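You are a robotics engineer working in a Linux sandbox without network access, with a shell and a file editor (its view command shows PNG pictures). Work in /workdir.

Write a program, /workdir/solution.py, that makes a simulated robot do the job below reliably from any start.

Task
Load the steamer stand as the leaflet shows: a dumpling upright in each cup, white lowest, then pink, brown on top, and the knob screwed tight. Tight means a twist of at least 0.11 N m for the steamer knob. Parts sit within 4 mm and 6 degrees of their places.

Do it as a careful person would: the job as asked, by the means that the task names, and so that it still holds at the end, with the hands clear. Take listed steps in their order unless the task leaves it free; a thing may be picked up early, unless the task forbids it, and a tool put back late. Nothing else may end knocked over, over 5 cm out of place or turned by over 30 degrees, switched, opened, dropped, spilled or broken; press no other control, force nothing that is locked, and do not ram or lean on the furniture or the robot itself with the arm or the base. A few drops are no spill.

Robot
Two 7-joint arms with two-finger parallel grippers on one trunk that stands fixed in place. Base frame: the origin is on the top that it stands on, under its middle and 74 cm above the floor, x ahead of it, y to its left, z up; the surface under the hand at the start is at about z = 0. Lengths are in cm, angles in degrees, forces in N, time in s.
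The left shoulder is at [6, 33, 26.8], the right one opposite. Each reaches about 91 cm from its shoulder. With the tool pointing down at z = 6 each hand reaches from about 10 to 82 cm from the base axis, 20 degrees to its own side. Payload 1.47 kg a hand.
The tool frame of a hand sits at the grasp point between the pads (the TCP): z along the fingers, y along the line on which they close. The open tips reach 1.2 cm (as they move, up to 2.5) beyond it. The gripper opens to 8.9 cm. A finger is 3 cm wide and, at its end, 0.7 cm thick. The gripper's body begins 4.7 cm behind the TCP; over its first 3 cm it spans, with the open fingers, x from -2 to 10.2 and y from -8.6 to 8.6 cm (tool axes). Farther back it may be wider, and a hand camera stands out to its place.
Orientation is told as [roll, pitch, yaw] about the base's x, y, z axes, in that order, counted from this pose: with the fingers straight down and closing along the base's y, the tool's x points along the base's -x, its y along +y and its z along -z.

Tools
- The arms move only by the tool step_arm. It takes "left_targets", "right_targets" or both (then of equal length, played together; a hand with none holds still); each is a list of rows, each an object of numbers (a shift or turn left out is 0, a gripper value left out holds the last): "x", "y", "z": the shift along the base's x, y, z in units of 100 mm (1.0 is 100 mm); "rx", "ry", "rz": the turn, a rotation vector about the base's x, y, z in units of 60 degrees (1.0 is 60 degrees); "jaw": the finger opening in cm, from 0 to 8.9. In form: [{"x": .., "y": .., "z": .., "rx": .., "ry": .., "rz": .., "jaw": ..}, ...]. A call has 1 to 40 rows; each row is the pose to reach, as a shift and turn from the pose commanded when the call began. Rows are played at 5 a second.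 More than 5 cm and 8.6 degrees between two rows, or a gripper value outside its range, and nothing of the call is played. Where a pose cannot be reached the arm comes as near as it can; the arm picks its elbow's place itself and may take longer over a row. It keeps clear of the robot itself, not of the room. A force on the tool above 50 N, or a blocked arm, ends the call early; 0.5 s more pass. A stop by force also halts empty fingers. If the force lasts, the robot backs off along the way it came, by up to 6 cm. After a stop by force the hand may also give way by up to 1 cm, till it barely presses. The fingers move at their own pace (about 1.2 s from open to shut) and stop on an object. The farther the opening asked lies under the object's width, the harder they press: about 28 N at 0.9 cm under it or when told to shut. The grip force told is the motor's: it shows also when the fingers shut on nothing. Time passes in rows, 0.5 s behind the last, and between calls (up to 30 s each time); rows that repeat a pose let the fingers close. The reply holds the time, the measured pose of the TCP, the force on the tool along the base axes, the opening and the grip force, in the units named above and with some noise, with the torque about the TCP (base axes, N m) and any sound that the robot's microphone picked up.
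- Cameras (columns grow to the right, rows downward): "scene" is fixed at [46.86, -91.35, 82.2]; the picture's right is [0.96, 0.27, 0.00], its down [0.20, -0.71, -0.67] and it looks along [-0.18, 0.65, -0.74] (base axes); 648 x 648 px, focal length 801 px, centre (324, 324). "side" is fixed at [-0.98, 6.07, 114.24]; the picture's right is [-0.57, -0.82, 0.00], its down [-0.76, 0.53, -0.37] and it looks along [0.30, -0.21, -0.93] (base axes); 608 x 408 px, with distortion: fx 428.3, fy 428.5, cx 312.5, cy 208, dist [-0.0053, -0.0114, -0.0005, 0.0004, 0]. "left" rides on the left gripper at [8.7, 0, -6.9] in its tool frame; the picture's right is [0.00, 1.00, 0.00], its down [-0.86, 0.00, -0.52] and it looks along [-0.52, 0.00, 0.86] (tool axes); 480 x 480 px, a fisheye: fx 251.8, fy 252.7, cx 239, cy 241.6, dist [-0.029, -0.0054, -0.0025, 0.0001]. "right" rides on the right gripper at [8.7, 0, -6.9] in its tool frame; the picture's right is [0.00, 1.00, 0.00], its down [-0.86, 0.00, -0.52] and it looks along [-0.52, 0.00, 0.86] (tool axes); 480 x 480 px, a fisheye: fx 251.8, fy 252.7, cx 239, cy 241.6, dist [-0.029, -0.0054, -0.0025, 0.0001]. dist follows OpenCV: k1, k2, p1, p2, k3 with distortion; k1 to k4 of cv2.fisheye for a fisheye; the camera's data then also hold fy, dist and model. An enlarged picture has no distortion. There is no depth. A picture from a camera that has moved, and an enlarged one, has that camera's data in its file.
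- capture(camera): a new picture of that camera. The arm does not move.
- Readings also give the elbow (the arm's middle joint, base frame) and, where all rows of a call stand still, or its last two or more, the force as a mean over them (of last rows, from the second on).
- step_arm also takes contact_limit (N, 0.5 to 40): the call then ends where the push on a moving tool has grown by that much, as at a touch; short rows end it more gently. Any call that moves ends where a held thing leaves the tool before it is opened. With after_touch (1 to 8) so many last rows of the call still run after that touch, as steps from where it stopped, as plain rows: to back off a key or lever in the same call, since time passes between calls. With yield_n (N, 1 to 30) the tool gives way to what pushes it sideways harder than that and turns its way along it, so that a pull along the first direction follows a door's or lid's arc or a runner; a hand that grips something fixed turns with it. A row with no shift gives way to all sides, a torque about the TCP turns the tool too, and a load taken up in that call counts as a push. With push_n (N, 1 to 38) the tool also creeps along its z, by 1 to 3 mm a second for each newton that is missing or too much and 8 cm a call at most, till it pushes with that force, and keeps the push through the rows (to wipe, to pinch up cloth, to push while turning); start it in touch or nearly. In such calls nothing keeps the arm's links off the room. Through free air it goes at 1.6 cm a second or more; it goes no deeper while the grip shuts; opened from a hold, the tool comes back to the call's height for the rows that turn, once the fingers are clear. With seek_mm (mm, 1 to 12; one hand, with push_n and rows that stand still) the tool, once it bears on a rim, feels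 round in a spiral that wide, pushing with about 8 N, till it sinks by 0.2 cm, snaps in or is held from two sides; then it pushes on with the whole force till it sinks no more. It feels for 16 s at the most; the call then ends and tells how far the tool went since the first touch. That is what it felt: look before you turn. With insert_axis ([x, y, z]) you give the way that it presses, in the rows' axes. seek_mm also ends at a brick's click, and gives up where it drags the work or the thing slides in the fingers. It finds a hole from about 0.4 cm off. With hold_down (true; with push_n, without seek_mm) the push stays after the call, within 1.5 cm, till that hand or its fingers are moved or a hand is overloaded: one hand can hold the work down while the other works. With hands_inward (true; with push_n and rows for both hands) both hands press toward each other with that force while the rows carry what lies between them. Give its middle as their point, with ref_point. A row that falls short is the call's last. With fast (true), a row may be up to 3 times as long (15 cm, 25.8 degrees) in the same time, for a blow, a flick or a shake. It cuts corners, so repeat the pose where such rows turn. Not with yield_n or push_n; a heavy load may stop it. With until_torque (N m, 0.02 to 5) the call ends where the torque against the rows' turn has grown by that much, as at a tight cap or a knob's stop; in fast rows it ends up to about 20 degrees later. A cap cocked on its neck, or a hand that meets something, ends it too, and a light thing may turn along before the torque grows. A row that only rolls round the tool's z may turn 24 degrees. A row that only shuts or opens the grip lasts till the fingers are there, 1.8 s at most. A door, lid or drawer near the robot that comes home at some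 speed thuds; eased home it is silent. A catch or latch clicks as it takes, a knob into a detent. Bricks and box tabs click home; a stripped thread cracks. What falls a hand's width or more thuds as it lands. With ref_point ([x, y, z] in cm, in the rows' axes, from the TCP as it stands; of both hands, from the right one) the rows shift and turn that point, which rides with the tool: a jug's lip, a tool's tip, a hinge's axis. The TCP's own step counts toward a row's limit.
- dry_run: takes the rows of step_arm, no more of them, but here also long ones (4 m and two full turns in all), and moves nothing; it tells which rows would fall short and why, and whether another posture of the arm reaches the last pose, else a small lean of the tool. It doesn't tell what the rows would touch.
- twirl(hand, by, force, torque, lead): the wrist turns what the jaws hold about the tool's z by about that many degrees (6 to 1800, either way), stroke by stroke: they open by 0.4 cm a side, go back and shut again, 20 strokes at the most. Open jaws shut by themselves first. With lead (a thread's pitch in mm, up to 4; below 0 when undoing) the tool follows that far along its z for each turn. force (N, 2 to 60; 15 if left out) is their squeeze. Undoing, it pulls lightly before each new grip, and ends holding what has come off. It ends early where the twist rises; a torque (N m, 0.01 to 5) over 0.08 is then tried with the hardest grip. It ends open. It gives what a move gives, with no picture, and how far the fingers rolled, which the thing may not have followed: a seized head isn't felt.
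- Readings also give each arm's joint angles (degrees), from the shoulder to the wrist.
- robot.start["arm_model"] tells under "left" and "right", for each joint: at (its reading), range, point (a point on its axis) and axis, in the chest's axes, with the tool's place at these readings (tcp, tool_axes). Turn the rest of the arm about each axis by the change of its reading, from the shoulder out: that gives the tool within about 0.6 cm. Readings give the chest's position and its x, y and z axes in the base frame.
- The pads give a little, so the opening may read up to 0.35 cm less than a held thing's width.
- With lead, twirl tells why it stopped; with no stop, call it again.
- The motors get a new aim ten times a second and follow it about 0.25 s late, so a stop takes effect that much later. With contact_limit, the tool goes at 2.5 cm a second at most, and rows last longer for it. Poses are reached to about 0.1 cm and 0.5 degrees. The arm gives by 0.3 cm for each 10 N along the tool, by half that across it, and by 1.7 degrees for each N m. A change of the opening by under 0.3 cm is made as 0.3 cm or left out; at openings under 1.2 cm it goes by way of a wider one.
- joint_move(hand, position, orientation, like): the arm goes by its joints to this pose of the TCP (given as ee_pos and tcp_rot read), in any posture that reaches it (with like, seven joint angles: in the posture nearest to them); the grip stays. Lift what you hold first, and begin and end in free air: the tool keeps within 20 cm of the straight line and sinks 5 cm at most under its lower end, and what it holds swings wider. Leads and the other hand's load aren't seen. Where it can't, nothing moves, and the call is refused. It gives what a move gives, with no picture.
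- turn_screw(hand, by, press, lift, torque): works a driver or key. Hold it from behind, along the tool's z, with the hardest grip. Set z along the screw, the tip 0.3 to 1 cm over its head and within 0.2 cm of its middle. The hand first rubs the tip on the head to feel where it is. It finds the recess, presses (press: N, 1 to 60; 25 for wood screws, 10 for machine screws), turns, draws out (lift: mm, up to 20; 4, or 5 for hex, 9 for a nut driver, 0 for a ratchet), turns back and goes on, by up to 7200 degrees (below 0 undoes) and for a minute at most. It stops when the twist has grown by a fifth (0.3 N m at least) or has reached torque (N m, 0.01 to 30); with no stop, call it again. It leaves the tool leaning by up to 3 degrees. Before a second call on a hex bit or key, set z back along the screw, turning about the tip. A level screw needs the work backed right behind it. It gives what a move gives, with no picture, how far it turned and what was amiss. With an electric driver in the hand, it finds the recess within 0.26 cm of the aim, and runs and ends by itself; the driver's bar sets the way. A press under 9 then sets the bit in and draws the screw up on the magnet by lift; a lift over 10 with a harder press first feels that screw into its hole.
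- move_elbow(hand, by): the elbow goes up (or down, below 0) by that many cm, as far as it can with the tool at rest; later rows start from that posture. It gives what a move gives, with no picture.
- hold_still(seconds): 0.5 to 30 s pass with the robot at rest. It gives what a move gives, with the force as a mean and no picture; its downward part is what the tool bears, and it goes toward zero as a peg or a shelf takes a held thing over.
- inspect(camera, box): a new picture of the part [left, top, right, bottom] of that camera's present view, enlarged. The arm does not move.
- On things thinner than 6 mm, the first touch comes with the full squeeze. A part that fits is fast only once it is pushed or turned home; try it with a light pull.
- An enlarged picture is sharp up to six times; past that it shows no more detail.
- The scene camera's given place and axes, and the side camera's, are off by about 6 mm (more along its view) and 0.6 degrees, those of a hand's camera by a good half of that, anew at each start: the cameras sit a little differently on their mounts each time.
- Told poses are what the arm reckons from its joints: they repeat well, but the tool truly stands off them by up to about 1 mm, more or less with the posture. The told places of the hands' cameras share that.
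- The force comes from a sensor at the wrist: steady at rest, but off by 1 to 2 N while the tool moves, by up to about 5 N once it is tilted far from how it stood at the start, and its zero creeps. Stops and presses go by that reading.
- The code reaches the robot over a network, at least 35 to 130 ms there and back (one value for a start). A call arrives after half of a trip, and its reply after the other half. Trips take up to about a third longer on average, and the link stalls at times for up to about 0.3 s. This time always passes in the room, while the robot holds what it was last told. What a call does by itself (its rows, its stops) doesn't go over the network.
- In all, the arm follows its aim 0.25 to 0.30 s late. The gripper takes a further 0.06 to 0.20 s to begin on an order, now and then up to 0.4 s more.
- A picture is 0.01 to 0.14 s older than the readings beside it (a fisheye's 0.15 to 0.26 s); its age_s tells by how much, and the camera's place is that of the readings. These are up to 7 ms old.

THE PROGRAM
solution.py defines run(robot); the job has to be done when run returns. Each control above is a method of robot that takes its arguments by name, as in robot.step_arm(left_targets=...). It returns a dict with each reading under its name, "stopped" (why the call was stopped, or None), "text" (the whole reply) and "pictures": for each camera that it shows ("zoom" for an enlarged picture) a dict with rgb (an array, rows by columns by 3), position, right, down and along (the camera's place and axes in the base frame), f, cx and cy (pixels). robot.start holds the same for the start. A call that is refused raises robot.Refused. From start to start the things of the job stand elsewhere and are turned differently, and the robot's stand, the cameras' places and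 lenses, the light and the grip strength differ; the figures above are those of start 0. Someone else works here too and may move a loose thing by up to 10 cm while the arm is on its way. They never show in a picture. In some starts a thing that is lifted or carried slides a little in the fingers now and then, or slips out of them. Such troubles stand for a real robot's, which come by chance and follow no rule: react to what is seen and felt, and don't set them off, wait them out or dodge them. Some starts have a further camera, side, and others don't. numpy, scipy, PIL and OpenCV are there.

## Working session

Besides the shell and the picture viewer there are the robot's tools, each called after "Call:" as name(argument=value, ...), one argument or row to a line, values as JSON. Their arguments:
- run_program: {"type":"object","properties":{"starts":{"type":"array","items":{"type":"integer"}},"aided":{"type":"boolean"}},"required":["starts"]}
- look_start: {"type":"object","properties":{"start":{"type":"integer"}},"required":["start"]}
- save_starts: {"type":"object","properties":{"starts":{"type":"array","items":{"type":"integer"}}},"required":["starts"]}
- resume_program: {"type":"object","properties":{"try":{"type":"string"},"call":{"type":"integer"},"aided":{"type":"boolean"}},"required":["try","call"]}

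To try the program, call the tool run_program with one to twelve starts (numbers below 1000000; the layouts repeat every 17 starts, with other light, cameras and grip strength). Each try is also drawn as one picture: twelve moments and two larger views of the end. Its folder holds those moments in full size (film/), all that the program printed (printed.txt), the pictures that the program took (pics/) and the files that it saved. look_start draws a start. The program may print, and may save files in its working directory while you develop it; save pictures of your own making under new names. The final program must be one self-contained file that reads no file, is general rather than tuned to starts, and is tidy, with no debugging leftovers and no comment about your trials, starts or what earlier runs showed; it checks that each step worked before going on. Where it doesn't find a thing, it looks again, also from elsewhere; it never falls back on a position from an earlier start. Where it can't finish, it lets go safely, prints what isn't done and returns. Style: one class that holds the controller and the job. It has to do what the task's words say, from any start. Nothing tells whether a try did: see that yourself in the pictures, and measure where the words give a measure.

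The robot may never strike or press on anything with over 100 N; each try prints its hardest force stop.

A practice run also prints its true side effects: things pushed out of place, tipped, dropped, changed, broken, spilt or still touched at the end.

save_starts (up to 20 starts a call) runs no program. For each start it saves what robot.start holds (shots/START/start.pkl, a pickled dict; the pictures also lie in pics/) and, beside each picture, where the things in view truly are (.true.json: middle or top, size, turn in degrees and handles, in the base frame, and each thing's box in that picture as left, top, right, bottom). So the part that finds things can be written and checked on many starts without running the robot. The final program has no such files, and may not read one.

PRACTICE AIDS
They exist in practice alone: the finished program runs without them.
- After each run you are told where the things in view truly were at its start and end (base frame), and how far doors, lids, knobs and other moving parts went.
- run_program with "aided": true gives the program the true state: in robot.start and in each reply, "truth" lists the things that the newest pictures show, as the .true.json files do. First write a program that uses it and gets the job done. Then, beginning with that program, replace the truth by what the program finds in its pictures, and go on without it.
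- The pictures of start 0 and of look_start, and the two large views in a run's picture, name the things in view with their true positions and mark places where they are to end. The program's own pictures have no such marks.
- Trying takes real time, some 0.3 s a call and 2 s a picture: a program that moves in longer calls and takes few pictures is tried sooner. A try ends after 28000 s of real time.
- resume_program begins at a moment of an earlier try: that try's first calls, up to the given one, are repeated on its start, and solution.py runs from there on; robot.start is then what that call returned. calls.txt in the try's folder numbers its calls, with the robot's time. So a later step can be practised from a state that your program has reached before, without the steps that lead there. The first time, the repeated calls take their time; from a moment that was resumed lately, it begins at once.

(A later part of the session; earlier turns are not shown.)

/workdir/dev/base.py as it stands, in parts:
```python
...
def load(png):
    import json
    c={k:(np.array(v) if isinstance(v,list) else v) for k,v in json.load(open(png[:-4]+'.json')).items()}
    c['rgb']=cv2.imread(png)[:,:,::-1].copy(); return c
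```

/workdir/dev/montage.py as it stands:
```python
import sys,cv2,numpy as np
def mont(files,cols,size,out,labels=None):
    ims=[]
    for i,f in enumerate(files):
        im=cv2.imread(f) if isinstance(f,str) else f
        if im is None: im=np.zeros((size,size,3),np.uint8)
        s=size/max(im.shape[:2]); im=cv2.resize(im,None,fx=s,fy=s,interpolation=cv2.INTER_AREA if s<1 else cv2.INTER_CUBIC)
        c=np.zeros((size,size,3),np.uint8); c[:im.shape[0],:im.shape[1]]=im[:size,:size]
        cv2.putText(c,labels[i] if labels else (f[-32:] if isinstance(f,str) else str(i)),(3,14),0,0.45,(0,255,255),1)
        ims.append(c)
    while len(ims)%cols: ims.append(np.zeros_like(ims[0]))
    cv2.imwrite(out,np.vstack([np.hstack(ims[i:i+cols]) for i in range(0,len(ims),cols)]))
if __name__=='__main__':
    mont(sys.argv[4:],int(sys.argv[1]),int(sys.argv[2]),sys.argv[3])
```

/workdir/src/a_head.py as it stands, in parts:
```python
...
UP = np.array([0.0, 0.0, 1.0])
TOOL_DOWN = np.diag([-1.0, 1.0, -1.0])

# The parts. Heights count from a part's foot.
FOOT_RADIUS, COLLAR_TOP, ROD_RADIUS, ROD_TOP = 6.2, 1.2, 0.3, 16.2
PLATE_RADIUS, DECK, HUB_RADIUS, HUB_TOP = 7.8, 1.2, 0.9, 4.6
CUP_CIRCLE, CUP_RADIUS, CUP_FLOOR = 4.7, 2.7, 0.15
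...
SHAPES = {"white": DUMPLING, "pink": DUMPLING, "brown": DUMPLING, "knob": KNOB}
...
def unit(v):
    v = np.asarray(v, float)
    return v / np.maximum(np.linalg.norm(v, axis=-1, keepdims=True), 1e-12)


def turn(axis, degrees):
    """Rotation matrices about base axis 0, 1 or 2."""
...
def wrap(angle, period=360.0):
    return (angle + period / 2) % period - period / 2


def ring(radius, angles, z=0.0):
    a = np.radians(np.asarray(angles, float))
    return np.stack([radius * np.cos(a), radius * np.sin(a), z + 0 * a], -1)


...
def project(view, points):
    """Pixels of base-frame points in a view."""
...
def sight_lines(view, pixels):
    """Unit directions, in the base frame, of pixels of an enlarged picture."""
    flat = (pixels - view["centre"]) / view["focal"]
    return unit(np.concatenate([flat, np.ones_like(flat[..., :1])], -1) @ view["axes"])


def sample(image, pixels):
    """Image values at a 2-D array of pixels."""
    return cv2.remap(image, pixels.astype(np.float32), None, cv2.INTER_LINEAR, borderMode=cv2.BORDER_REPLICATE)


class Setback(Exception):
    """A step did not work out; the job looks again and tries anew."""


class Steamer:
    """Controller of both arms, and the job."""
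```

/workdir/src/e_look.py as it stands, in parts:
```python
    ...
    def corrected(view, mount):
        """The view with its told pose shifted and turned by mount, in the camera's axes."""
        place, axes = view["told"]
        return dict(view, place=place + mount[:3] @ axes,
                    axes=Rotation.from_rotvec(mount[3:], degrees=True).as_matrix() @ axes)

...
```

View /workdir/dev/m1.png

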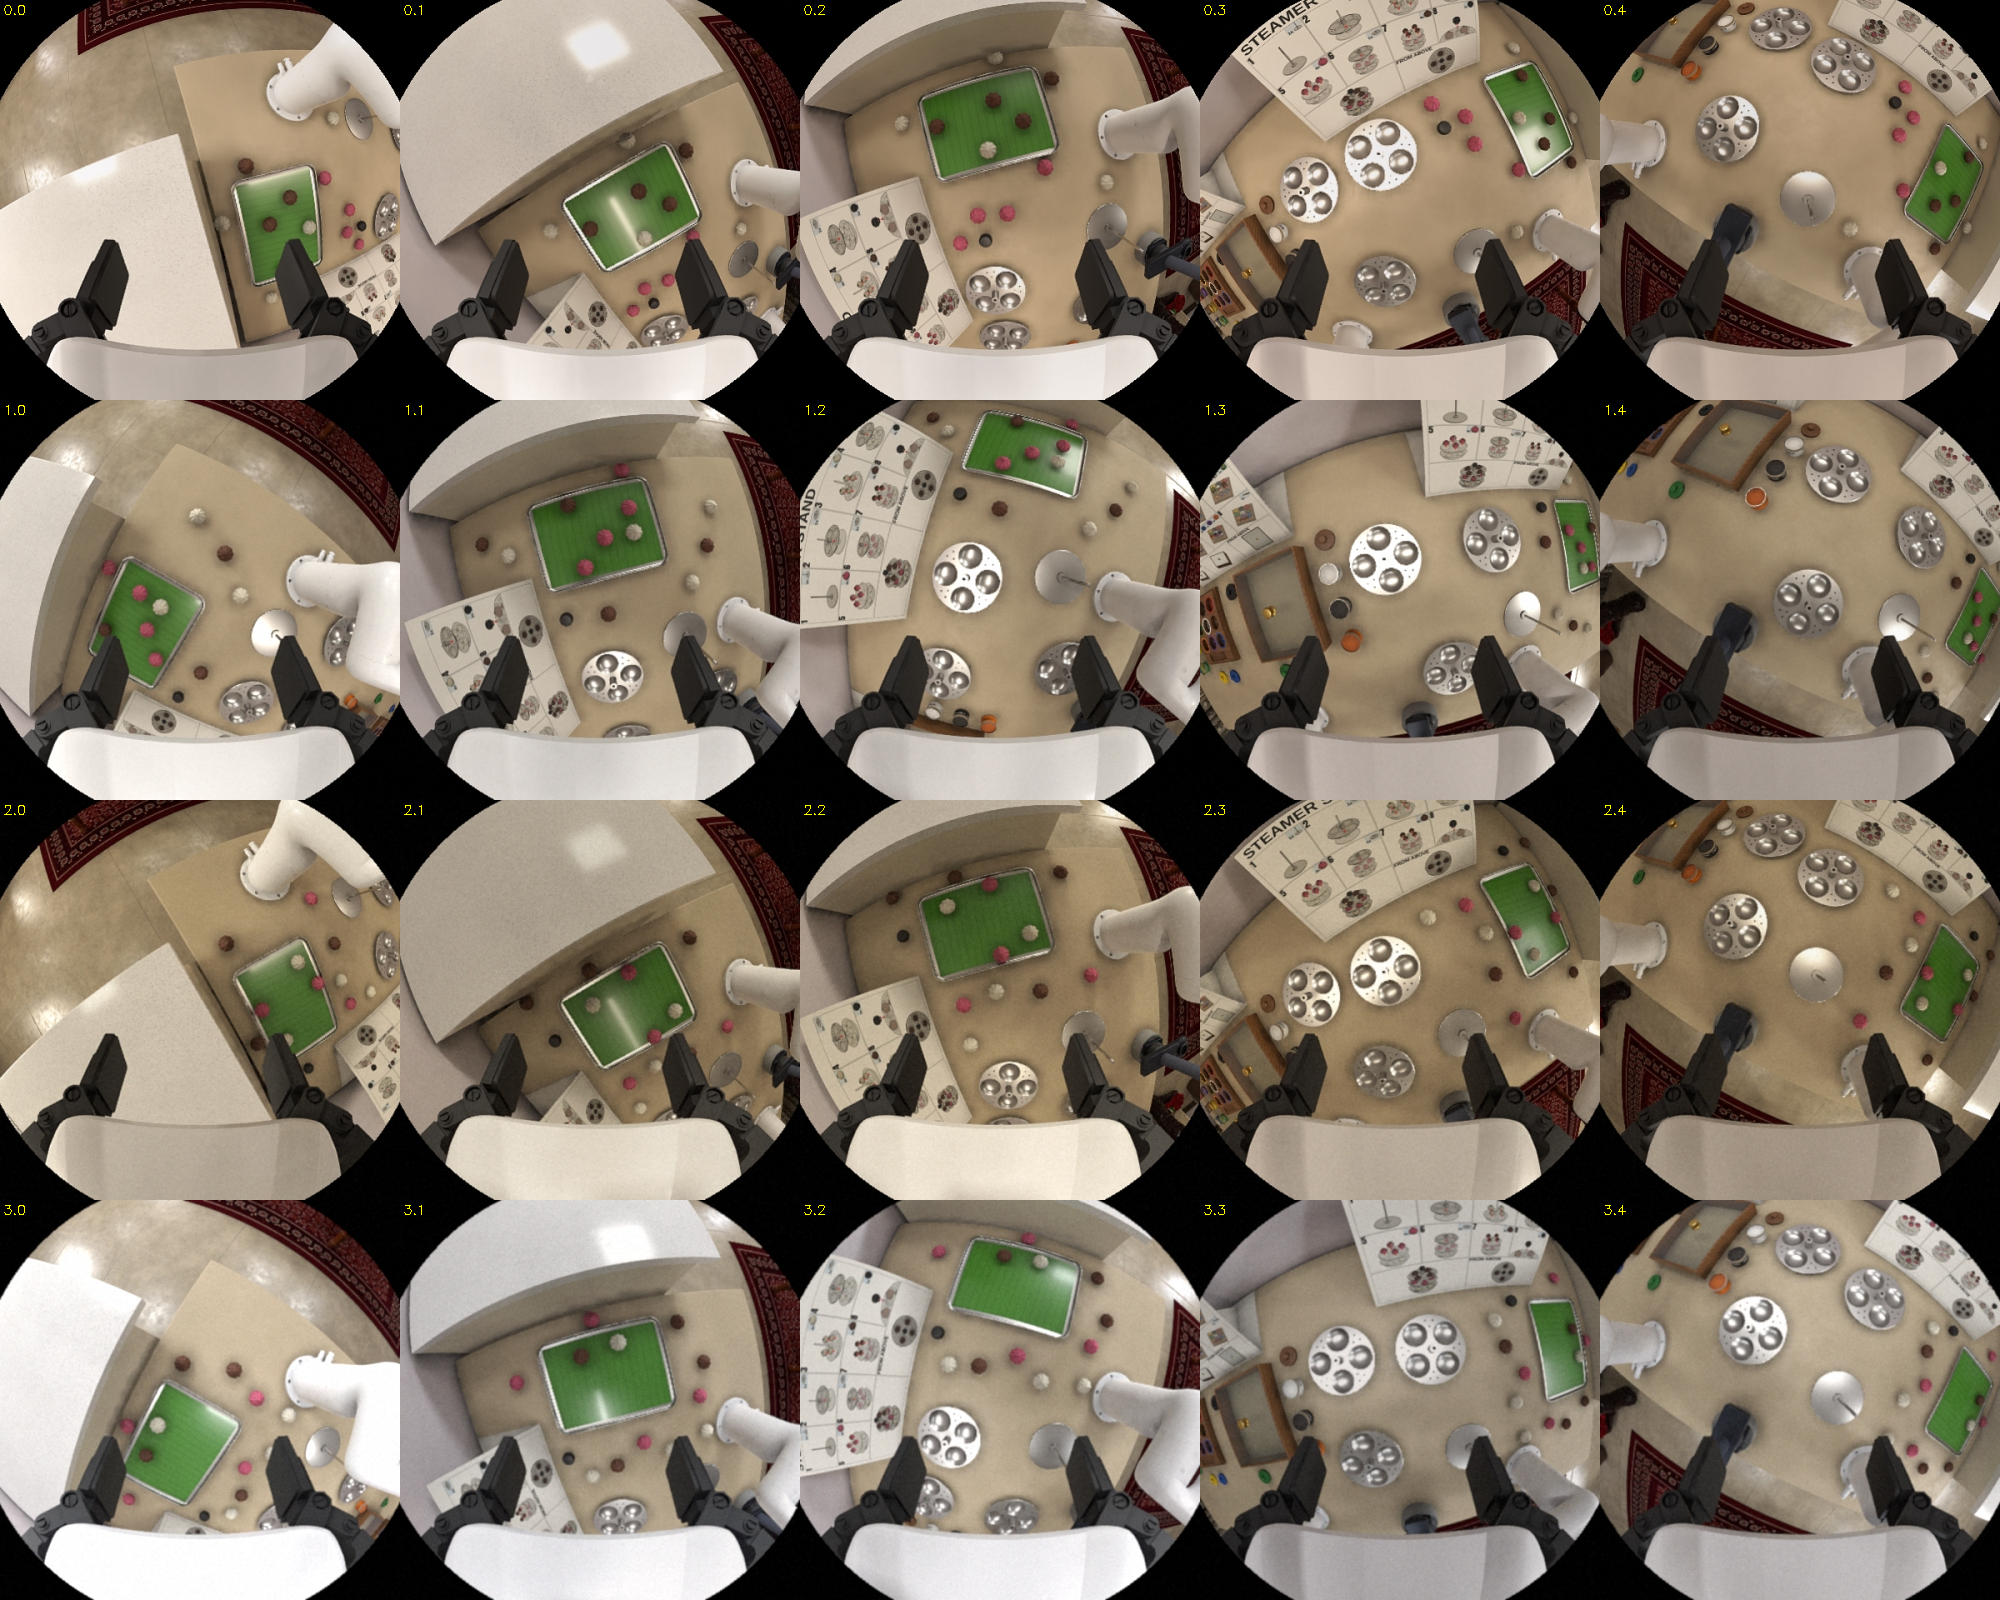

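View /workdir/start0/pics/000_scene.png

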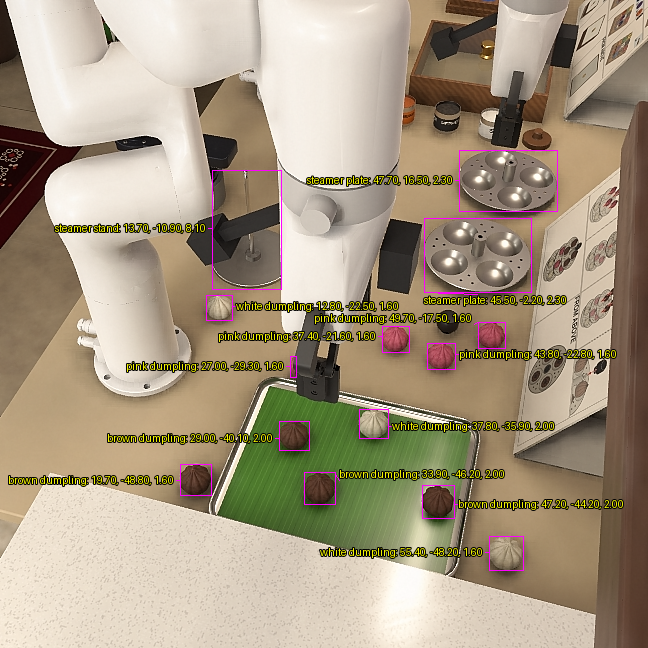

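```bash
cd /workdir && cat > dev/v10.py <<'E'
import sys,pickle; sys.path.insert(0,'dev')
from montage import mont
ims=[];L=[]
for s in sys.argv[1:]:
    o=pickle.load(open(f'runs/008_start{s}/survey.pkl','rb'))
    for i,(t,v) in enumerate(o['calib']): ims.append(v['rgb'][:,:,::-1].copy()); L.append(f'{s}.c{i}')
    for i,(t,v) in enumerate(o['zooms']): ims.append(v['rgb'][:,:,::-1].copy()); L.append(f'{s}.z{i}')
mont(ims,8,250,'dev/m1.png',L)
E
python dev/v10.py 0 2 5
```

```text
(no output)
```

View /workdir/dev/m1.png

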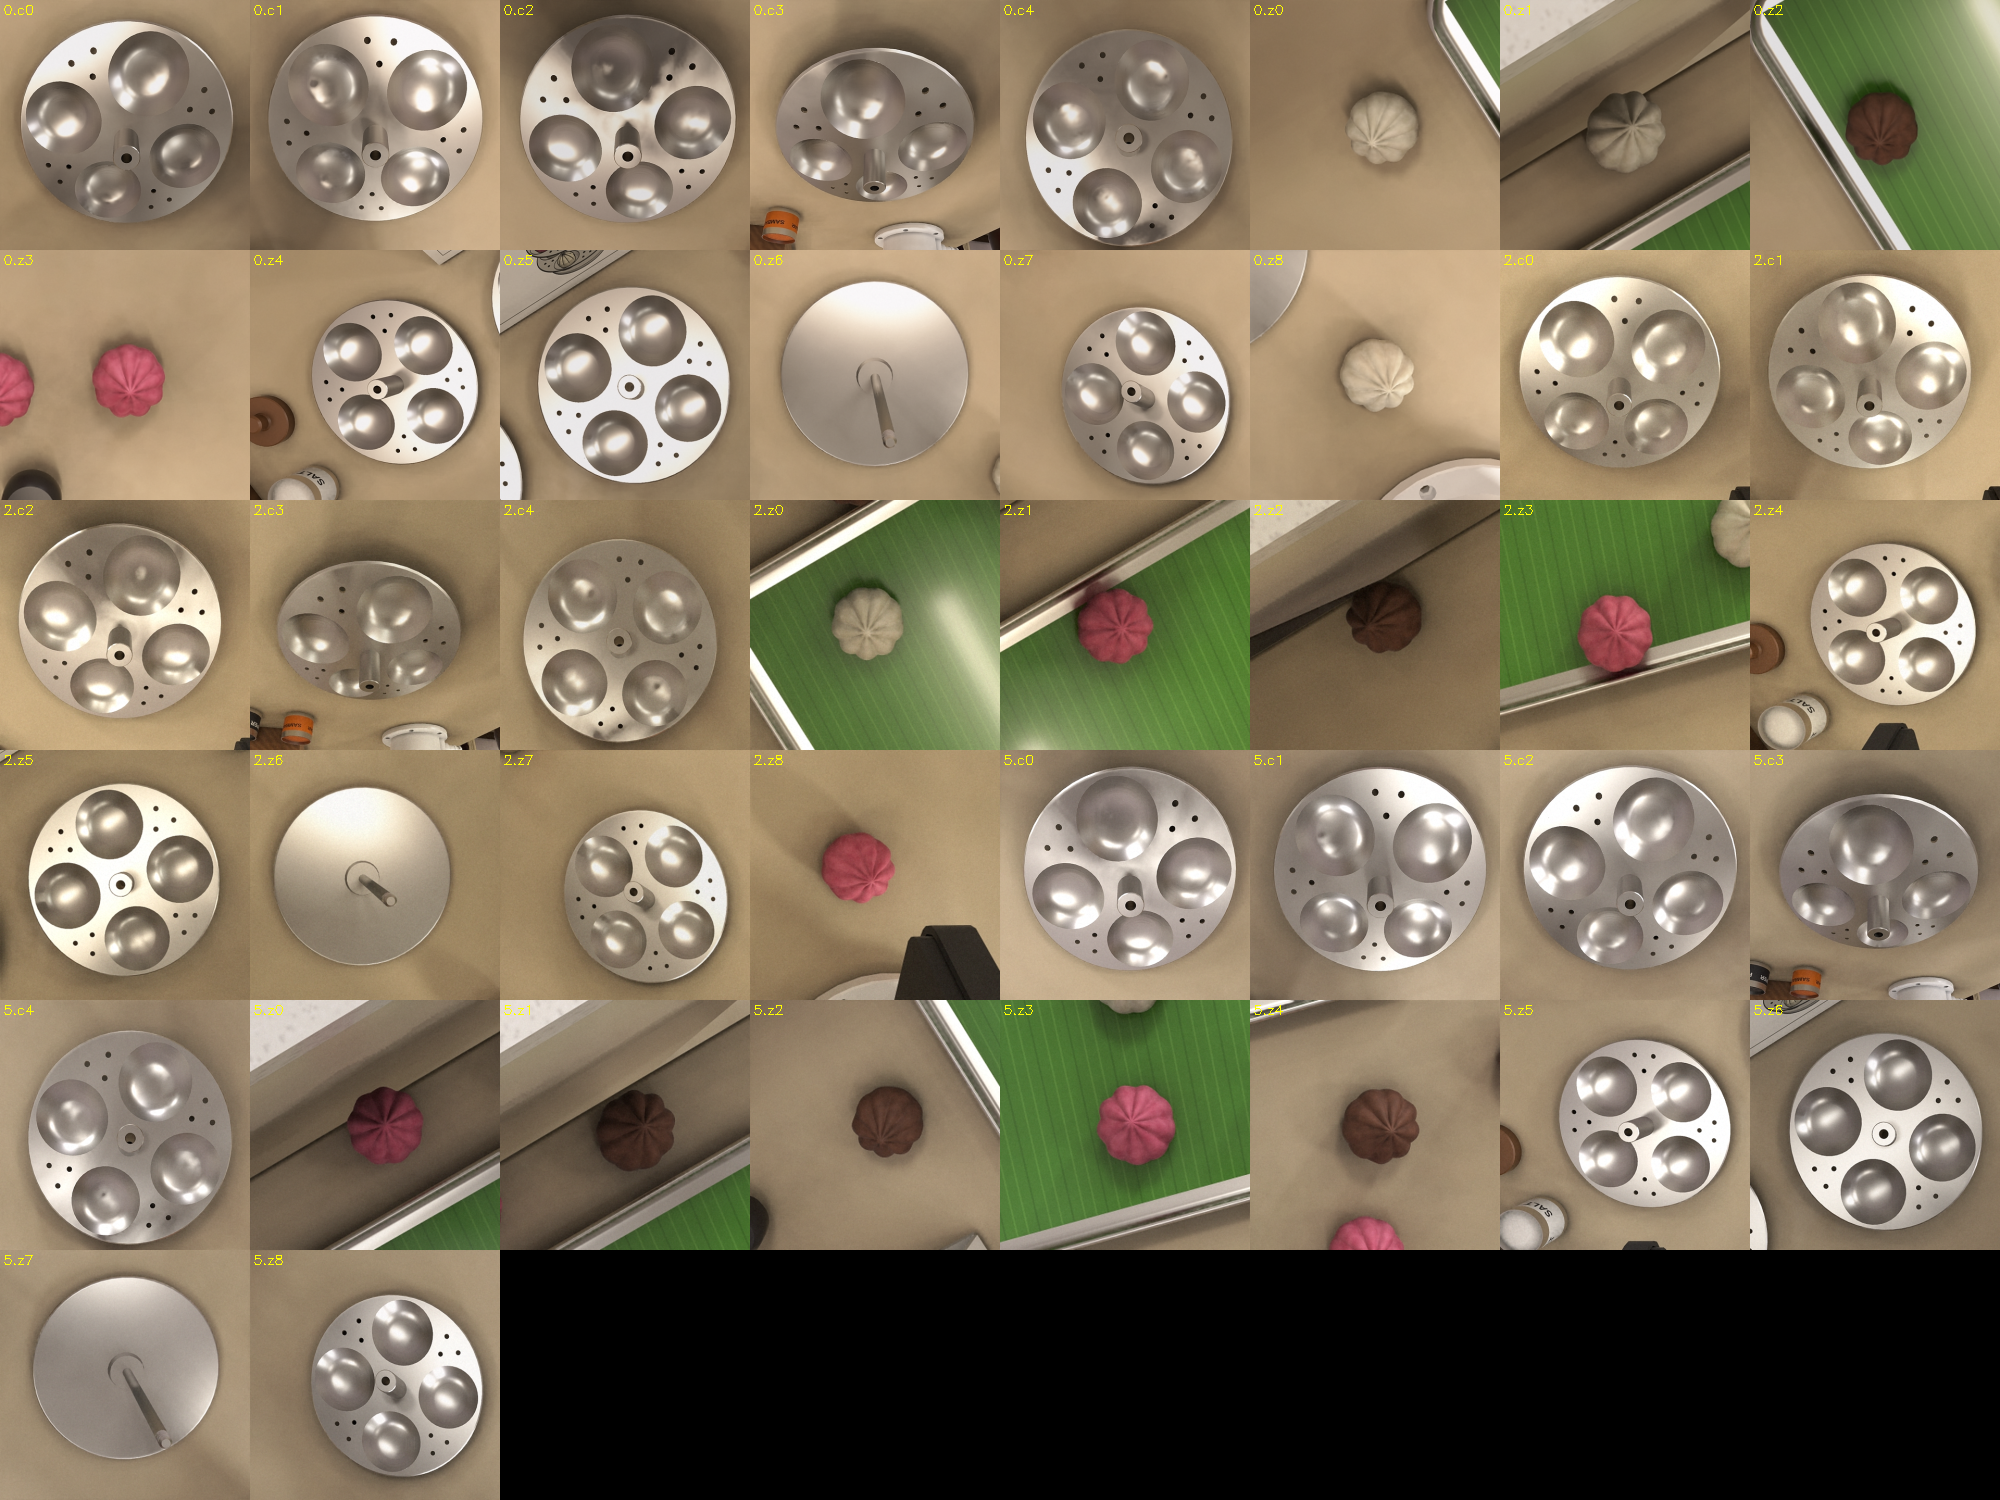

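```bash
cd /workdir && python - <<'E'
import pickle,numpy as np
o=pickle.load(open('runs/008_start0/survey.pkl','rb'))
for t in o['truth'][:20]: print(t)
v=o['calib'][0][1]; print({k:(v[k] if k!='rgb' else v[k].shape) for k in v})
print(o['calib'][0][0])
E
cat shots/0/pics/000_scene.true.json | head -c 900; cat dev/t2.py; cat dev/e5.py
```

```text
{'name': 'steamer stand', 'centre': [13.7, -10.9, 8.1], 'size': [12.4, 12.4, 16.2], 'yaw': 18.0, 'tilt': 0, 'foot_top_z': [0.0, 16.2]}
{'name': 'steamer plate', 'centre': [18.6, 13.0, 2.3], 'size': [15.6, 15.6, 4.6], 'yaw': -64.0, 'tilt': 0, 'foot_top_z': [0.0, 4.6]}
{'name': 'white dumpling', 'centre': [12.8, -22.5, 1.6], 'size': [3.6, 3.4, 3.2], 'yaw': 114.0, 'tilt': 0, 'foot_top_z': [0.0, 3.2]}
{'name': 'white dumpling', 'centre': [55.4, -48.2, 1.6], 'size': [3.6, 3.4, 3.2], 'yaw': 118.0, 'tilt': 0, 'foot_top_z': [0.0, 3.2]}
{'name': 'white dumpling', 'centre': [30.7, -56.9, 1.6], 'size': [3.6, 3.4, 3.2], 'yaw': -24.0, 'tilt': 0, 'foot_top_z': [0.0, 3.2]}
{'name': 'white dumpling', 'centre': [37.8, -35.9, 2.0], 'size': [3.6, 3.4, 3.2], 'yaw': -145.0, 'tilt': 0, 'foot_top_z': [0.4, 3.6]}
{'name': 'steamer plate', 'centre': [47.7, 16.5, 2.3], 'size': [15.6, 15.6, 4.6], 'yaw': -70.0, 'tilt': 0, 'foot_top_z': [0.0, 4.6]}
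{'name': 'pink dumpling', 'centre': [49.7, -17.5, 1.6], 'size': [3.6, 3.4, 3.2], 'yaw': 71.0, 'tilt': 0, 'foot_top_z': [0.0, 3.2]}
{'name': 'pink dumpling', 'centre': [27.0, -29.3, 1.6], 'size': [3.6, 3.4, 3.2], 'yaw': -90.0, 'tilt': 0, 'foot_top_z': [0.0, 3.2]}
{'name': 'pink dumpling', 'centre': [43.8, -22.8, 1.6], 'size': [3.6, 3.4, 3.2], 'yaw': 77.0, 'tilt': 0, 'foot_top_z': [0.0, 3.2]}
{'name': 'pink dumpling', 'centre': [37.4, -21.6, 1.6], 'size': [3.6, 3.4, 3.2], 'yaw': -112.0, 'tilt': 0, 'foot_top_z': [0.0, 3.2]}
{'name': 'steamer plate', 'centre': [45.5, -2.2, 2.3], 'size': [15.6, 15.6, 4.6], 'yaw': -50.0, 'tilt': 0, 'foot_top_z': [0.0, 4.6]}
{'name': 'brown dumpling', 'centre': [29.0, -40.1, 2.0], 'size': [3.6, 3.4, 3.2], 'yaw': -43.0, 'tilt': 0, 'foot_top_z': [0.4, 3.6]}
{'name': 'brown dumpling', 'centre': [47.2, -44.2, 2.0], 'size': [3.6, 3.4, 3.2], 'yaw': -29.0, 'tilt': 0, 'foot_top_z': [0.4, 3.6]}
{'name': 'brown dumpling', 'centre': [33.9, -46.2, 2.0], 'size': [3.6, 3.4, 3.2], 'yaw': -96.0, 'tilt': 0, 'foot_top_z': [0.4, 3.6]}
{'name': 'brown dumpling', 'centre': [19.7, -48.8, 1.6], 'size': [3.6, 3.4, 3.2], 'yaw': -107.0, 'tilt': 0, 'foot_top_z': [0.0, 3.2]}
{'told': (array([24.63,  6.9 , 22.88]), array([[-0.71715759, -0.69690616,  0.0026071 ],
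       [-0.59616342,  0.61541623,  0.51560842],
       [-0.36093513,  0.36821823, -0.85682038]])), 'focal': array([585.5, 585.5]), 'centre': array([236.8, 361.6]), 'fisheye': None, 'rgb': (480, 480, 3), 'tool': (array([18.61, 13.03, 16.03]), array([[ 0.6959128 , -0.7181252 , -0.00125337],
       [-0.7181263 , -0.69591174, -0.0012146 ],
       [ 0.        ,  0.00174533, -0.99999848]])), 'opening': 8.87, 'joints': {'left': array([-1.980e+01, -2.970e+01,  0.000e+00,  1.198e+02, -2.000e-01,
        9.010e+01,  1.000e-01]), 'right': array([ 75.7,   5.9,  -1.1, 121.5,   0.2,  52.6, 120.4])}, 'place': array([24.63,  6.9 , 22.88]), 'axes': array([[-0.71715759, -0.69690616,  0.0026071 ],
       [-0.59616342,  0.61541623,  0.51560842],
       [-0.36093513,  0.36821823, -0.85682038]])}
{'kind': 'plate', 'place': array([18.6, 13. ,  0. ]), 'yaw': -64.0}
{"time_s": 0.0, "things": [{"name": "steamer stand", "centre": [13.7, -10.9, 8.1], "size": [12.4, 12.4, 16.2], "yaw": 18.0, "tilt": 0, "foot_top_z": [0.0, 16.2], "box": [212, 170, 281, 289]}, {"name": "steamer plate", "centre": [18.6, 13.0, 2.3], "size": [15.6, 15.6, 4.6], "yaw": -64.0, "tilt": 0, "foot_top_z": [0.0, 4.6]}, {"name": "white dumpling", "centre": [12.8, -22.5, 1.6], "size": [3.6, 3.4, 3.2], "yaw": 114.0, "tilt": 0, "foot_top_z": [0.0, 3.2], "box": [206, 295, 232, 320]}, {"name": "white dumpling", "centre": [55.4, -48.2, 1.6], "size": [3.6, 3.4, 3.2], "yaw": 118.0, "tilt": 0, "foot_top_z": [0.0, 3.2], "box": [489, 536, 523, 570]}, {"name": "white dumpling", "centre": [30.7, -56.9, 1.6], "size": [3.6, 3.4, 3.2], "yaw": -24.0, "tilt": 0, "foot_top_z": [0.0, 3.2]}, {"name": "white dumpling", "centre": [37.8, -35.9, 2.0], "size": [3.6, 3.4, 3.2], "yaw": -145.0, "tilt": 0, "foot_import time,sys
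exec(''.join(open('src/'+f).read() for f in('a_head.py','b_kin.py','c_plan.py','d_move.py'))); exec(open('dev/world.py').read())
np.set_printoptions(precision=0,suppress=True,linewidth=170)
def grip(tilt,height,gx,gz):
    return tilt,np.array([gx,0,gz])-leaning(0,tilt).T@UP*height
for n in range(17):
    d=pickle.load(open(f'shots/{n}/start.pkl','rb'))
    s=Steamer(); s.robot=types.SimpleNamespace(start=d); s.arm={h:s.read_arm_model(h) for h in('left','right')}; s.state=dict(d); s.hand='right'
    s.state['left_joint angles']=[-20,-30,0,120,0,90,0]
    fill(s,truth_of(n),SHIFT[n]); t0=time.time(); az=np.arange(0,360,10.)
    st=[t for t in s.things if t['kind']=='stand'][0]
    def best(*a,**k):
        w=s.stations('right',*a,**k); return '%4.1f'%w[0]['cost'] if w else '  --'
    print(n,'stand r=%.1f'%np.hypot(*(st['place'][:2]-[6,-33])),'plate on',best(st['place']+UP*1.4,grip(37,3.6,-0.3,1.0),az,17,3.2,'plate'),'knob',best(st['place']+UP*15.8,grip(0,1.2,0,2),az,4,3.4,'knob'),
      'plates',[best(t['place'],grip(37,3.6,-.3,1),az,7,3.6,'plate',t) for t in s.things if t['kind']=='plate'])
    for t in s.things:
        if t['kind'] in COLOURS:
            r=[best(t['place'],grip(k,1.1,0,1.8),az,8,4.8,t['kind'],t) for k in(0,12,22,32)]
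            if r[1]=='  --' or float(r[1])>1.5: print('    ',t['kind'],t['place'],'r=%.0f'%np.hypot(*(t['place'][:2]-[6,-33])),r)
    a0=np.degrees(np.arctan2(*(st['place'][:2]-[6,-33])[::-1]))
    print('    cups',{a:' '.join(best(st['place']+ring(4.7,a0+a,1.6),grip(k,1.1,0,1.8),az,17,4.6,'white') for k in(0,12,22,32)) for a in(45,135,225,315)},'%.0fs'%(time.time()-t0))
def run(robot):
    s=Aid(robot,-15); az=np.arange(0,360,10.)
    s.things.append(dict(kind='knob',place=np.array([27.3,-39.3,0])))
    s.travel('left',np.array([-20.,-30,0,120,0,90,0]))
    def side(t,name,h,rad,back,tilt=40,z=3.3,azs=az):
        best=None
        for a in azs:
            w=s.stations('right',t['place']+ring(back,a,z-t['place'][2]),(tilt,np.zeros(3)),[a],10,8.8,'white',None)
            if w and(best is None or w[0]['cost']<best['cost']): best=w[0]
        print(name,best)
        s.travel('right',best['q']); p,R=s.pose('right'); s.glide(p-UP*10,rest=3); s.show(name)
        s.zoom('right',t['place']+UP*h,rad,name); return p
    for kind,near,name,h,rad,back in(('pink',[35.4,-32.9],'dump',1.6,2.4,3),('knob',[27,-39],'knob',1.3,2,3),('plate',[19.5,-1.2],'plate',2.3,8.5,11)):
        try: p=side(s.find(kind,near),name,h,rad,back); s.glide(p)
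        except Exception as e: print(name,repr(e))
    st=s.find('stand',[0,0]); pl=s.find('plate',[42.8,-18.4])
    p=side(st,'stand',1,6.5,10); s.zoom('right',st['place']+UP*1,2,'collar'); s.glide(p,rest=3); s.zoom('right',st['place']+UP*15.2,1.5,'tip')
    g=s.grip(37,3.85,-.3,1.0)
    w=s.stations('right',pl['place'],g,az,7,3.6,'plate',pl)[0]
    s.set_jaw(3.6); s.travel('right',w['q']); R=leaning(w['azimuth'],37); p=pl['place']-R@g[1]
    s.zoom('right',pl['place']+UP*1.2,8.5,'phover')
    s.glide(p,R,rest=2); s.show('down'); s.set_jaw(0,3); s.show('shut'); s.glide(p+UP*7,rest=3); s.show('lifted')
    s.held=pl; pl['in_hand']=(g[1],R.T)
    s.zoom('right',pl['place']+UP*8.2,8.5,'inhand'); s.tell('plate',pl['place'])
    w=s.stations('right',st['place']+UP*1.4,g,az,17.5,3.2,'plate')[0]
    s.travel('right',w['q']); R=leaning(w['azimuth'],37); p=st['place']-R@g[1]
    s.glide(p+UP*17,R,rest=3); s.show('over'); s.out['over']=(s.call('capture',camera='right')['pictures']['right'],s.pose('right'))
    s.reach('left',np.array([24,-6,16.]),leaning(80,50))
    s.zoom('left',st['place']+UP*16.5,3,'leftover'); s.tell('plate',st['place'])
    for z in (15.5,14,11,6,1.0):
        s.glide(p+UP*z,R,pace=.4,rest=2,contact_limit=4); s.show('z %.1f'%z)
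        s.zoom('left',st['place']+UP*(z+2),6,'z%.0f'%z); s.tell('plate',st['place']); s.tell('stand',st['place'])
    s.set_jaw(3.2); s.held=None; s.glide(p+UP*18); s.zoom('left',st['place']+UP*4,8,'end'); s.tell('plate',st['place'])
    s.zoom('right',st['place']+UP*2.6,8.5,'endr')
```

```bash
cd /workdir && cat > src/a_shapes.py <<'E'
def edge_field(rgb):
    """Colour gradients as doubled-angle vectors: their energy, and their direction freed of contrast."""
    tone = cv2.GaussianBlur(np.log(rgb.astype(np.float32) + 15) @ OPPONENT, (0, 0), 1.0)
    gx, gy = cv2.Sobel(tone, -1, 1, 0, scale=0.125), cv2.Sobel(tone, -1, 0, 1, scale=0.125)
    energy = (gx ** 2 + gy ** 2).sum(2)
    field = np.dstack([(gx ** 2 - gy ** 2).sum(2), 2 * (gx * gy).sum(2)])
    grain = max(6 * float(np.quantile(energy, 0.3)), 2e-5)
    return dict(energy=field / grain, direction=field / (energy + grain)[..., None])


def circles(*rows):
    """Points and tangents of level circles (x, y, z, radius, count)."""
    points = [ring(r, np.arange(n) * 360 / n, z) + [x, y, 0] for x, y, z, r, n in rows]
    return np.vstack(points), np.vstack([ring(1, np.arange(n) * 360 / n + 90) for *_, n in rows])


CUPS = ring(CUP_CIRCLE, [0, 90, 180, 270], CUP_FLOOR)
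HOLES = np.vstack([ring(r, np.arange(4) * 90 + a, DECK) for r, a in ((5.0, 45), (6.4, 37.5), (6.4, 52.5))])
EDGES = {
    "plate": circles((0, 0, DECK, PLATE_RADIUS, 72), *[(x, y, DECK, CUP_RADIUS, 24) for x, y, _ in CUPS],
                     *[(*hole, 0.2, 6) for hole in HOLES], (0, 0, HUB_TOP, HUB_RADIUS, 12), (0, 0, HUB_TOP, 0.35, 8)),
    "stand": circles((0, 0, FOOT_TOP, FOOT_RADIUS, 90)),
}


def outline(kind, foot, rot, eye, count=48):
    """Points and tangents of the edges that a thing shows to an eye."""
    if kind in EDGES:
        points, tangents = EDGES[kind]
        return foot[..., None, :] + points @ rot.T, tangents @ rot.T
    heights, radii = SHAPES[kind].T
    axis, foot = rot[:, 2], foot[..., None, :]
    sight = unit(foot + 1.4 * axis - eye)
    across = unit(np.cross(sight, [0.6, 0.8, 0.03]))
    angles = np.arange(count)[:, None] * 2 * np.pi / count
    tangents = np.cos(angles) * across + np.sin(angles) * np.cross(sight, across)
    for _ in range(2):
        normals = unit(np.cross(tangents, sight))
        rise = normals @ axis
        level = np.sqrt(np.maximum(1 - rise ** 2, 1e-6))
        k = (rise[..., None] * heights + level[..., None] * radii).argmax(-1)
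        points = foot + heights[k, None] * axis + (radii[k] / level)[..., None] * (normals - rise[..., None] * axis)
        sight = points - eye
    return points, tangents


def in_picture(view, points, margin=3):
    pixels, size = project(view, points), np.array(view["rgb"].shape[1::-1])
    inside = ((pixels > margin) & (pixels < size - margin)).all(-1) & ((points - view["place"]) @ view["axes"][2] > 1)
    return inside if view["fisheye"] is None else inside & (np.linalg.norm(pixels - size / 2, axis=-1) < 0.53 * size[0])


def edge_normals(view, points, tangents):
    pixels = project(view, points)
    along = unit(project(view, points + 0.02 * tangents) - pixels)
    return pixels, along[..., ::-1] * [1, -1]


def across(field, pixels, normals):
    """How much of a doubled-angle field, at pixels, lies along the normals."""
    values = sample(field, pixels)
    return values[..., 0] * (normals[..., 0] ** 2 - normals[..., 1] ** 2) + values[..., 1] * 2 * normals.prod(-1)


def agreement(view, points, tangents):
    """From -1 to 1: whether the picture has an edge along each tangent."""
    return across(view["direction"], *edge_normals(view, points, tangents))


def nearest_edges(view, points, tangents, reach):
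    """For each point, the picture's likeliest edge within reach: its pixel, normal and weight."""
    pixels, normals = edge_normals(view, points, tangents)
    scale = np.linalg.norm(project(view, points + 0.02 * view["axes"][0]) - pixels, axis=1) / 0.02
    span = max(reach * np.median(scale), 2.5)
    steps = np.arange(-np.ceil(span * 2), np.ceil(span * 2) + 1) / 2
    probes = pixels[:, None] + steps[:, None] * normals[:, None]
    strength = np.sqrt(np.maximum(across(view["energy"], probes, normals[:, None]), 0))
    before, peak, after = strength[:, :-2], strength[:, 1:-1], strength[:, 2:]
    clean = np.maximum(across(view["direction"], probes, normals[:, None]), 0)[:, 1:-1]
    merit = (peak > before) * (peak >= after) * clean * peak / (peak + 4) * np.exp(-(steps[1:-1] / span) ** 2)
    best = np.arange(len(points)), merit.argmax(1)
    bend = np.maximum(2 * peak[best] - before[best] - after[best], 1e-6)
    offset = steps[1:-1][best[1]] + np.clip((after[best] - before[best]) / bend, -1, 1) / 4
    return pixels + offset[:, None] * normals, normals, np.sqrt(merit[best]), scale


E
python - <<'E'
import re
p='/workdir/src/a_head.py'; s=open(p).read()
i=s.index('class Setback'); open('/workdir/src/b_class.py','w').write(s[i:]); s=s[:i]
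s=s.replace("FOOT_RADIUS, COLLAR_TOP, ROD_RADIUS, ROD_TOP = 6.2, 1.2, 0.3, 16.2","FOOT_RADIUS, FOOT_TOP, COLLAR_TOP, ROD_RADIUS, ROD_TOP = 6.2, 0.35, 1.2, 0.3, 16.2")
s=s.replace("TOOL_DOWN = np.diag([-1.0, 1.0, -1.0])\n","TOOL_DOWN = np.diag([-1.0, 1.0, -1.0])\nOPPONENT = np.array([[1, 1, 1], [4, -4, 0], [2, 2, -4]], np.float32).T / 3\n")
open(p,'w').write(s)
E
cat > dev/lib.py <<'E'
import glob,pickle,time,sys,types,os
os.environ.setdefault('OMP_NUM_THREADS','1')
exec(''.join(open(f).read() for f in sorted(glob.glob('/workdir/src/*.py'))))
sys.path.insert(0,'/workdir/dev')
from montage import mont
np.set_printoptions(precision=2,suppress=True,linewidth=170)
SHIFT={0:0,1:-20,2:0,3:-10,4:-10,5:0,6:0,7:-20,8:-20,9:-20,10:-5,11:-15,12:-20,13:0,14:-20,15:-10,16:-20}
def draw(view,pts,col=(0,255,0),im=None,k=1):
    if im is None: im=cv2.resize(view['rgb'][:,:,::-1],None,fx=k,fy=k,interpolation=cv2.INTER_CUBIC)
    for u in project(view,np.reshape(pts,(-1,3))):
        if np.isfinite(u).all() and abs(u).max()<5000: cv2.circle(im,tuple(int(x) for x in ((u+.5)*k-.5)*16),16,col,-1,cv2.LINE_AA,4)
    return im
SURV=[0,1,2,3,4,5,6,7,8,9,10,12]
def survey(s): return pickle.load(open(f'/workdir/runs/008_start{s}/survey.pkl','rb'))
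E
cat > dev/t3.py <<'E'
exec(open('dev/lib.py').read())
def prep(v): v.update(edge_field(v['rgb'])); return v
def calib(views,foot,yaw,extra=False):
    sig=np.array([.4,.4,.4,.4,.4,.4, 1,1,.02,10]+([.5,.5] if extra else [])); x=np.zeros(len(sig))
    def state(x):
        p=x*sig; return p[:6],foot+p[6:9],turn(2,yaw+p[9])
    P,T=EDGES['plate']
    for reach in (.9,.6,.4,.25,.15,.1,.1):
        m,f,R=state(x); E=[]
        for v in views:
            c=Steamer.corrected(v,m); pts=f+P@R.T; px,n,w,sc=nearest_edges(c,pts,T@R.T,reach); E.append((px,n,w*in_picture(c,pts),sc))
        def res(x):
            m,f,R=state(x); pts=f+P@R.T
            if extra: pts=f+(P*[1+x[10]*.005,1+x[10]*.005,1])@R.T
            return [((project(Steamer.corrected(v,m),pts)-px)*n).sum(1)/sc for v,(px,n,w,sc) in zip(views,E)]
        def fun(x):
            r=np.concatenate(res(x))/(reach/3); w=np.concatenate([e[2] for e in E])
            return np.r_[w*np.sign(r)*np.sqrt(np.log1p(r*r)),x*.3]
        x=least_squares(fun,x,method='lm',max_nfev=60).x
    return state(x),res(x),E,x
ims=[]
for s in SURV:
    o=survey(s); pl=o['calib'][0][0]; V=[prep(v) for _,v in o['calib']]; t0=time.time()
    (m,f,R),r,E,x=calib(V,pl['place'],pl['yaw'],True)
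    print(s,'mount',m,'err',f-pl['place'],'%.1f'%wrap(np.degrees(np.arctan2(R[1,0],R[0,0]))-pl['yaw']),'med',np.array([np.median(abs(a[e[2]>.4])) for a,e in zip(r,E)])*10,'scale %.3f'%(x[10]*.005),'%.1fs'%(time.time()-t0))
    (m3,f3,R3),r,E,x=calib(V[:3],pl['place'],pl['yaw']); print('    3 views',m3,f3-pl['place'])
    pickle.dump(m,open(f'dev/mount{s}.pkl','wb'))
    if s in(0,2): ims+=[draw(Steamer.corrected(v,m),f+EDGES['plate'][0]@R.T,k=2) for v in (V[0],V[3],V[4])]
mont(ims,3,660,'dev/m1.png')
E
python dev/t3.py
```

```text
0 mount [-0.06 -0.13  0.09  0.22  0.31 -0.29] err [-0.04  0.01  0.18] -0.5 med [0.21 0.24 0.24 0.17 0.16] scale 0.004 0.2s
    3 views [-0.11 -0.09  0.42 -0.18  0.13  0.15] [-0.04  0.02  0.  ]
1 mount [-0.12  0.07 -0.3  -0.   -0.41  0.33] err [-0.02 -0.01  0.2 ] 0.6 med [0.16 0.16 0.14 0.18 0.13] scale 0.002 0.2s
    3 views [-0.09  0.05 -0.07 -0.23 -0.28  0.08] [-0.02 -0.02 -0.  ]
2 mount [ 0.47  0.14 -1.12 -0.14  0.15 -0.08] err [ 0.01 -0.01  0.18] 0.3 med [0.19 0.13 0.15 0.26 0.13] scale 0.001 0.2s
    3 views [ 0.4   0.03 -0.94 -0.1  -0.02 -0.14] [ 0.02 -0.01 -0.  ]
3 mount [ 0.38  0.06 -0.75 -0.02  0.23  0.05] err [-0.01 -0.06  0.3 ] 0.2 med [0.32 0.27 0.33 0.26 0.27] scale 0.003 0.3s
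    3 views [ 0.23 -0.   -0.36 -0.3  -0.14  0.08] [-0.01 -0.06 -0.  ]
4 mount [ 0.32  0.06 -0.    0.18 -0.14  0.17] err [-0.01  0.12  0.1 ] -0.4 med [0.2  0.12 0.18 0.22 0.14] scale -0.004 0.2s
    3 views [ 0.31 -0.02 -0.07  0.33 -0.18  0.2 ] [-0.01  0.11  0.  ]
5 mount [-0.19 -0.2   0.26  0.1   0.36  0.42] err [-0.02 -0.04  0.07] 0.0 med [0.16 0.15 0.19 0.19 0.13] scale -0.005 0.2s
    3 views [-0.45 -0.16  0.18 -0.01 -0.32  0.58] [-0.01 -0.04  0.  ]
6 mount [-0.21 -0.04 -0.32  0.07 -0.49 -0.21] err [-0.04  0.01  0.18] -0.1 med [0.1  0.13 0.19 0.17 0.07] scale -0.002 0.2s
    3 views [-0.43 -0.02 -0.24 -0.15 -1.26  1.17] [-0.04  0.01  0.  ]
7 mount [ 0.22 -0.29 -0.59 -0.02  0.24 -0.17] err [-0.01  0.02  0.17] -0.2 med [0.28 0.31 0.28 0.26 0.23] scale 0.002 0.2s
    3 views [ 0.09 -0.37 -0.37 -0.07 -0.09 -0.01] [-0.01  0.03 -0.  ]
8 mount [-0.61 -0.57  0.44 -0.04 -0.04 -0.18] err [0.05 0.01 0.14] 0.3 med [0.22 0.13 0.16 0.2  0.14] scale -0.005 0.2s
    3 views [-0.6  -0.63  0.4  -0.   -0.07  0.26] [0.05 0.01 0.01]
9 mount [-0.35 -0.27  0.47  0.46 -0.57  0.07] err [ 0.02 -0.02  0.17] -0.3 med [0.21 0.15 0.26 0.22 0.18] scale -0.001 0.2s
    3 views [-0.25 -0.3   0.6   0.31 -0.3   0.01] [ 0.01 -0.02  0.  ]
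10 mount [ 0.    0.14 -0.82  0.11 -0.42 -0.08] err [ 0.01 -0.05  0.23] 0.2 med [0.2  0.14 0.17 0.26 0.17] scale -0.004 0.2s
    3 views [ 0.06  0.12 -0.81 -0.02 -0.29 -0.13] [ 0.01 -0.06 -0.  ]
12 mount [-0.13 -0.06 -0.4   0.42  0.21  0.13] err [-0.01 -0.01  0.19] -0.6 med [0.11 0.11 0.14 0.21 0.11] scale -0.006 0.2s
    3 views [-0.22 -0.05 -0.39  0.23  0.02  0.03] [-0.01 -0.01 -0.  ]
```

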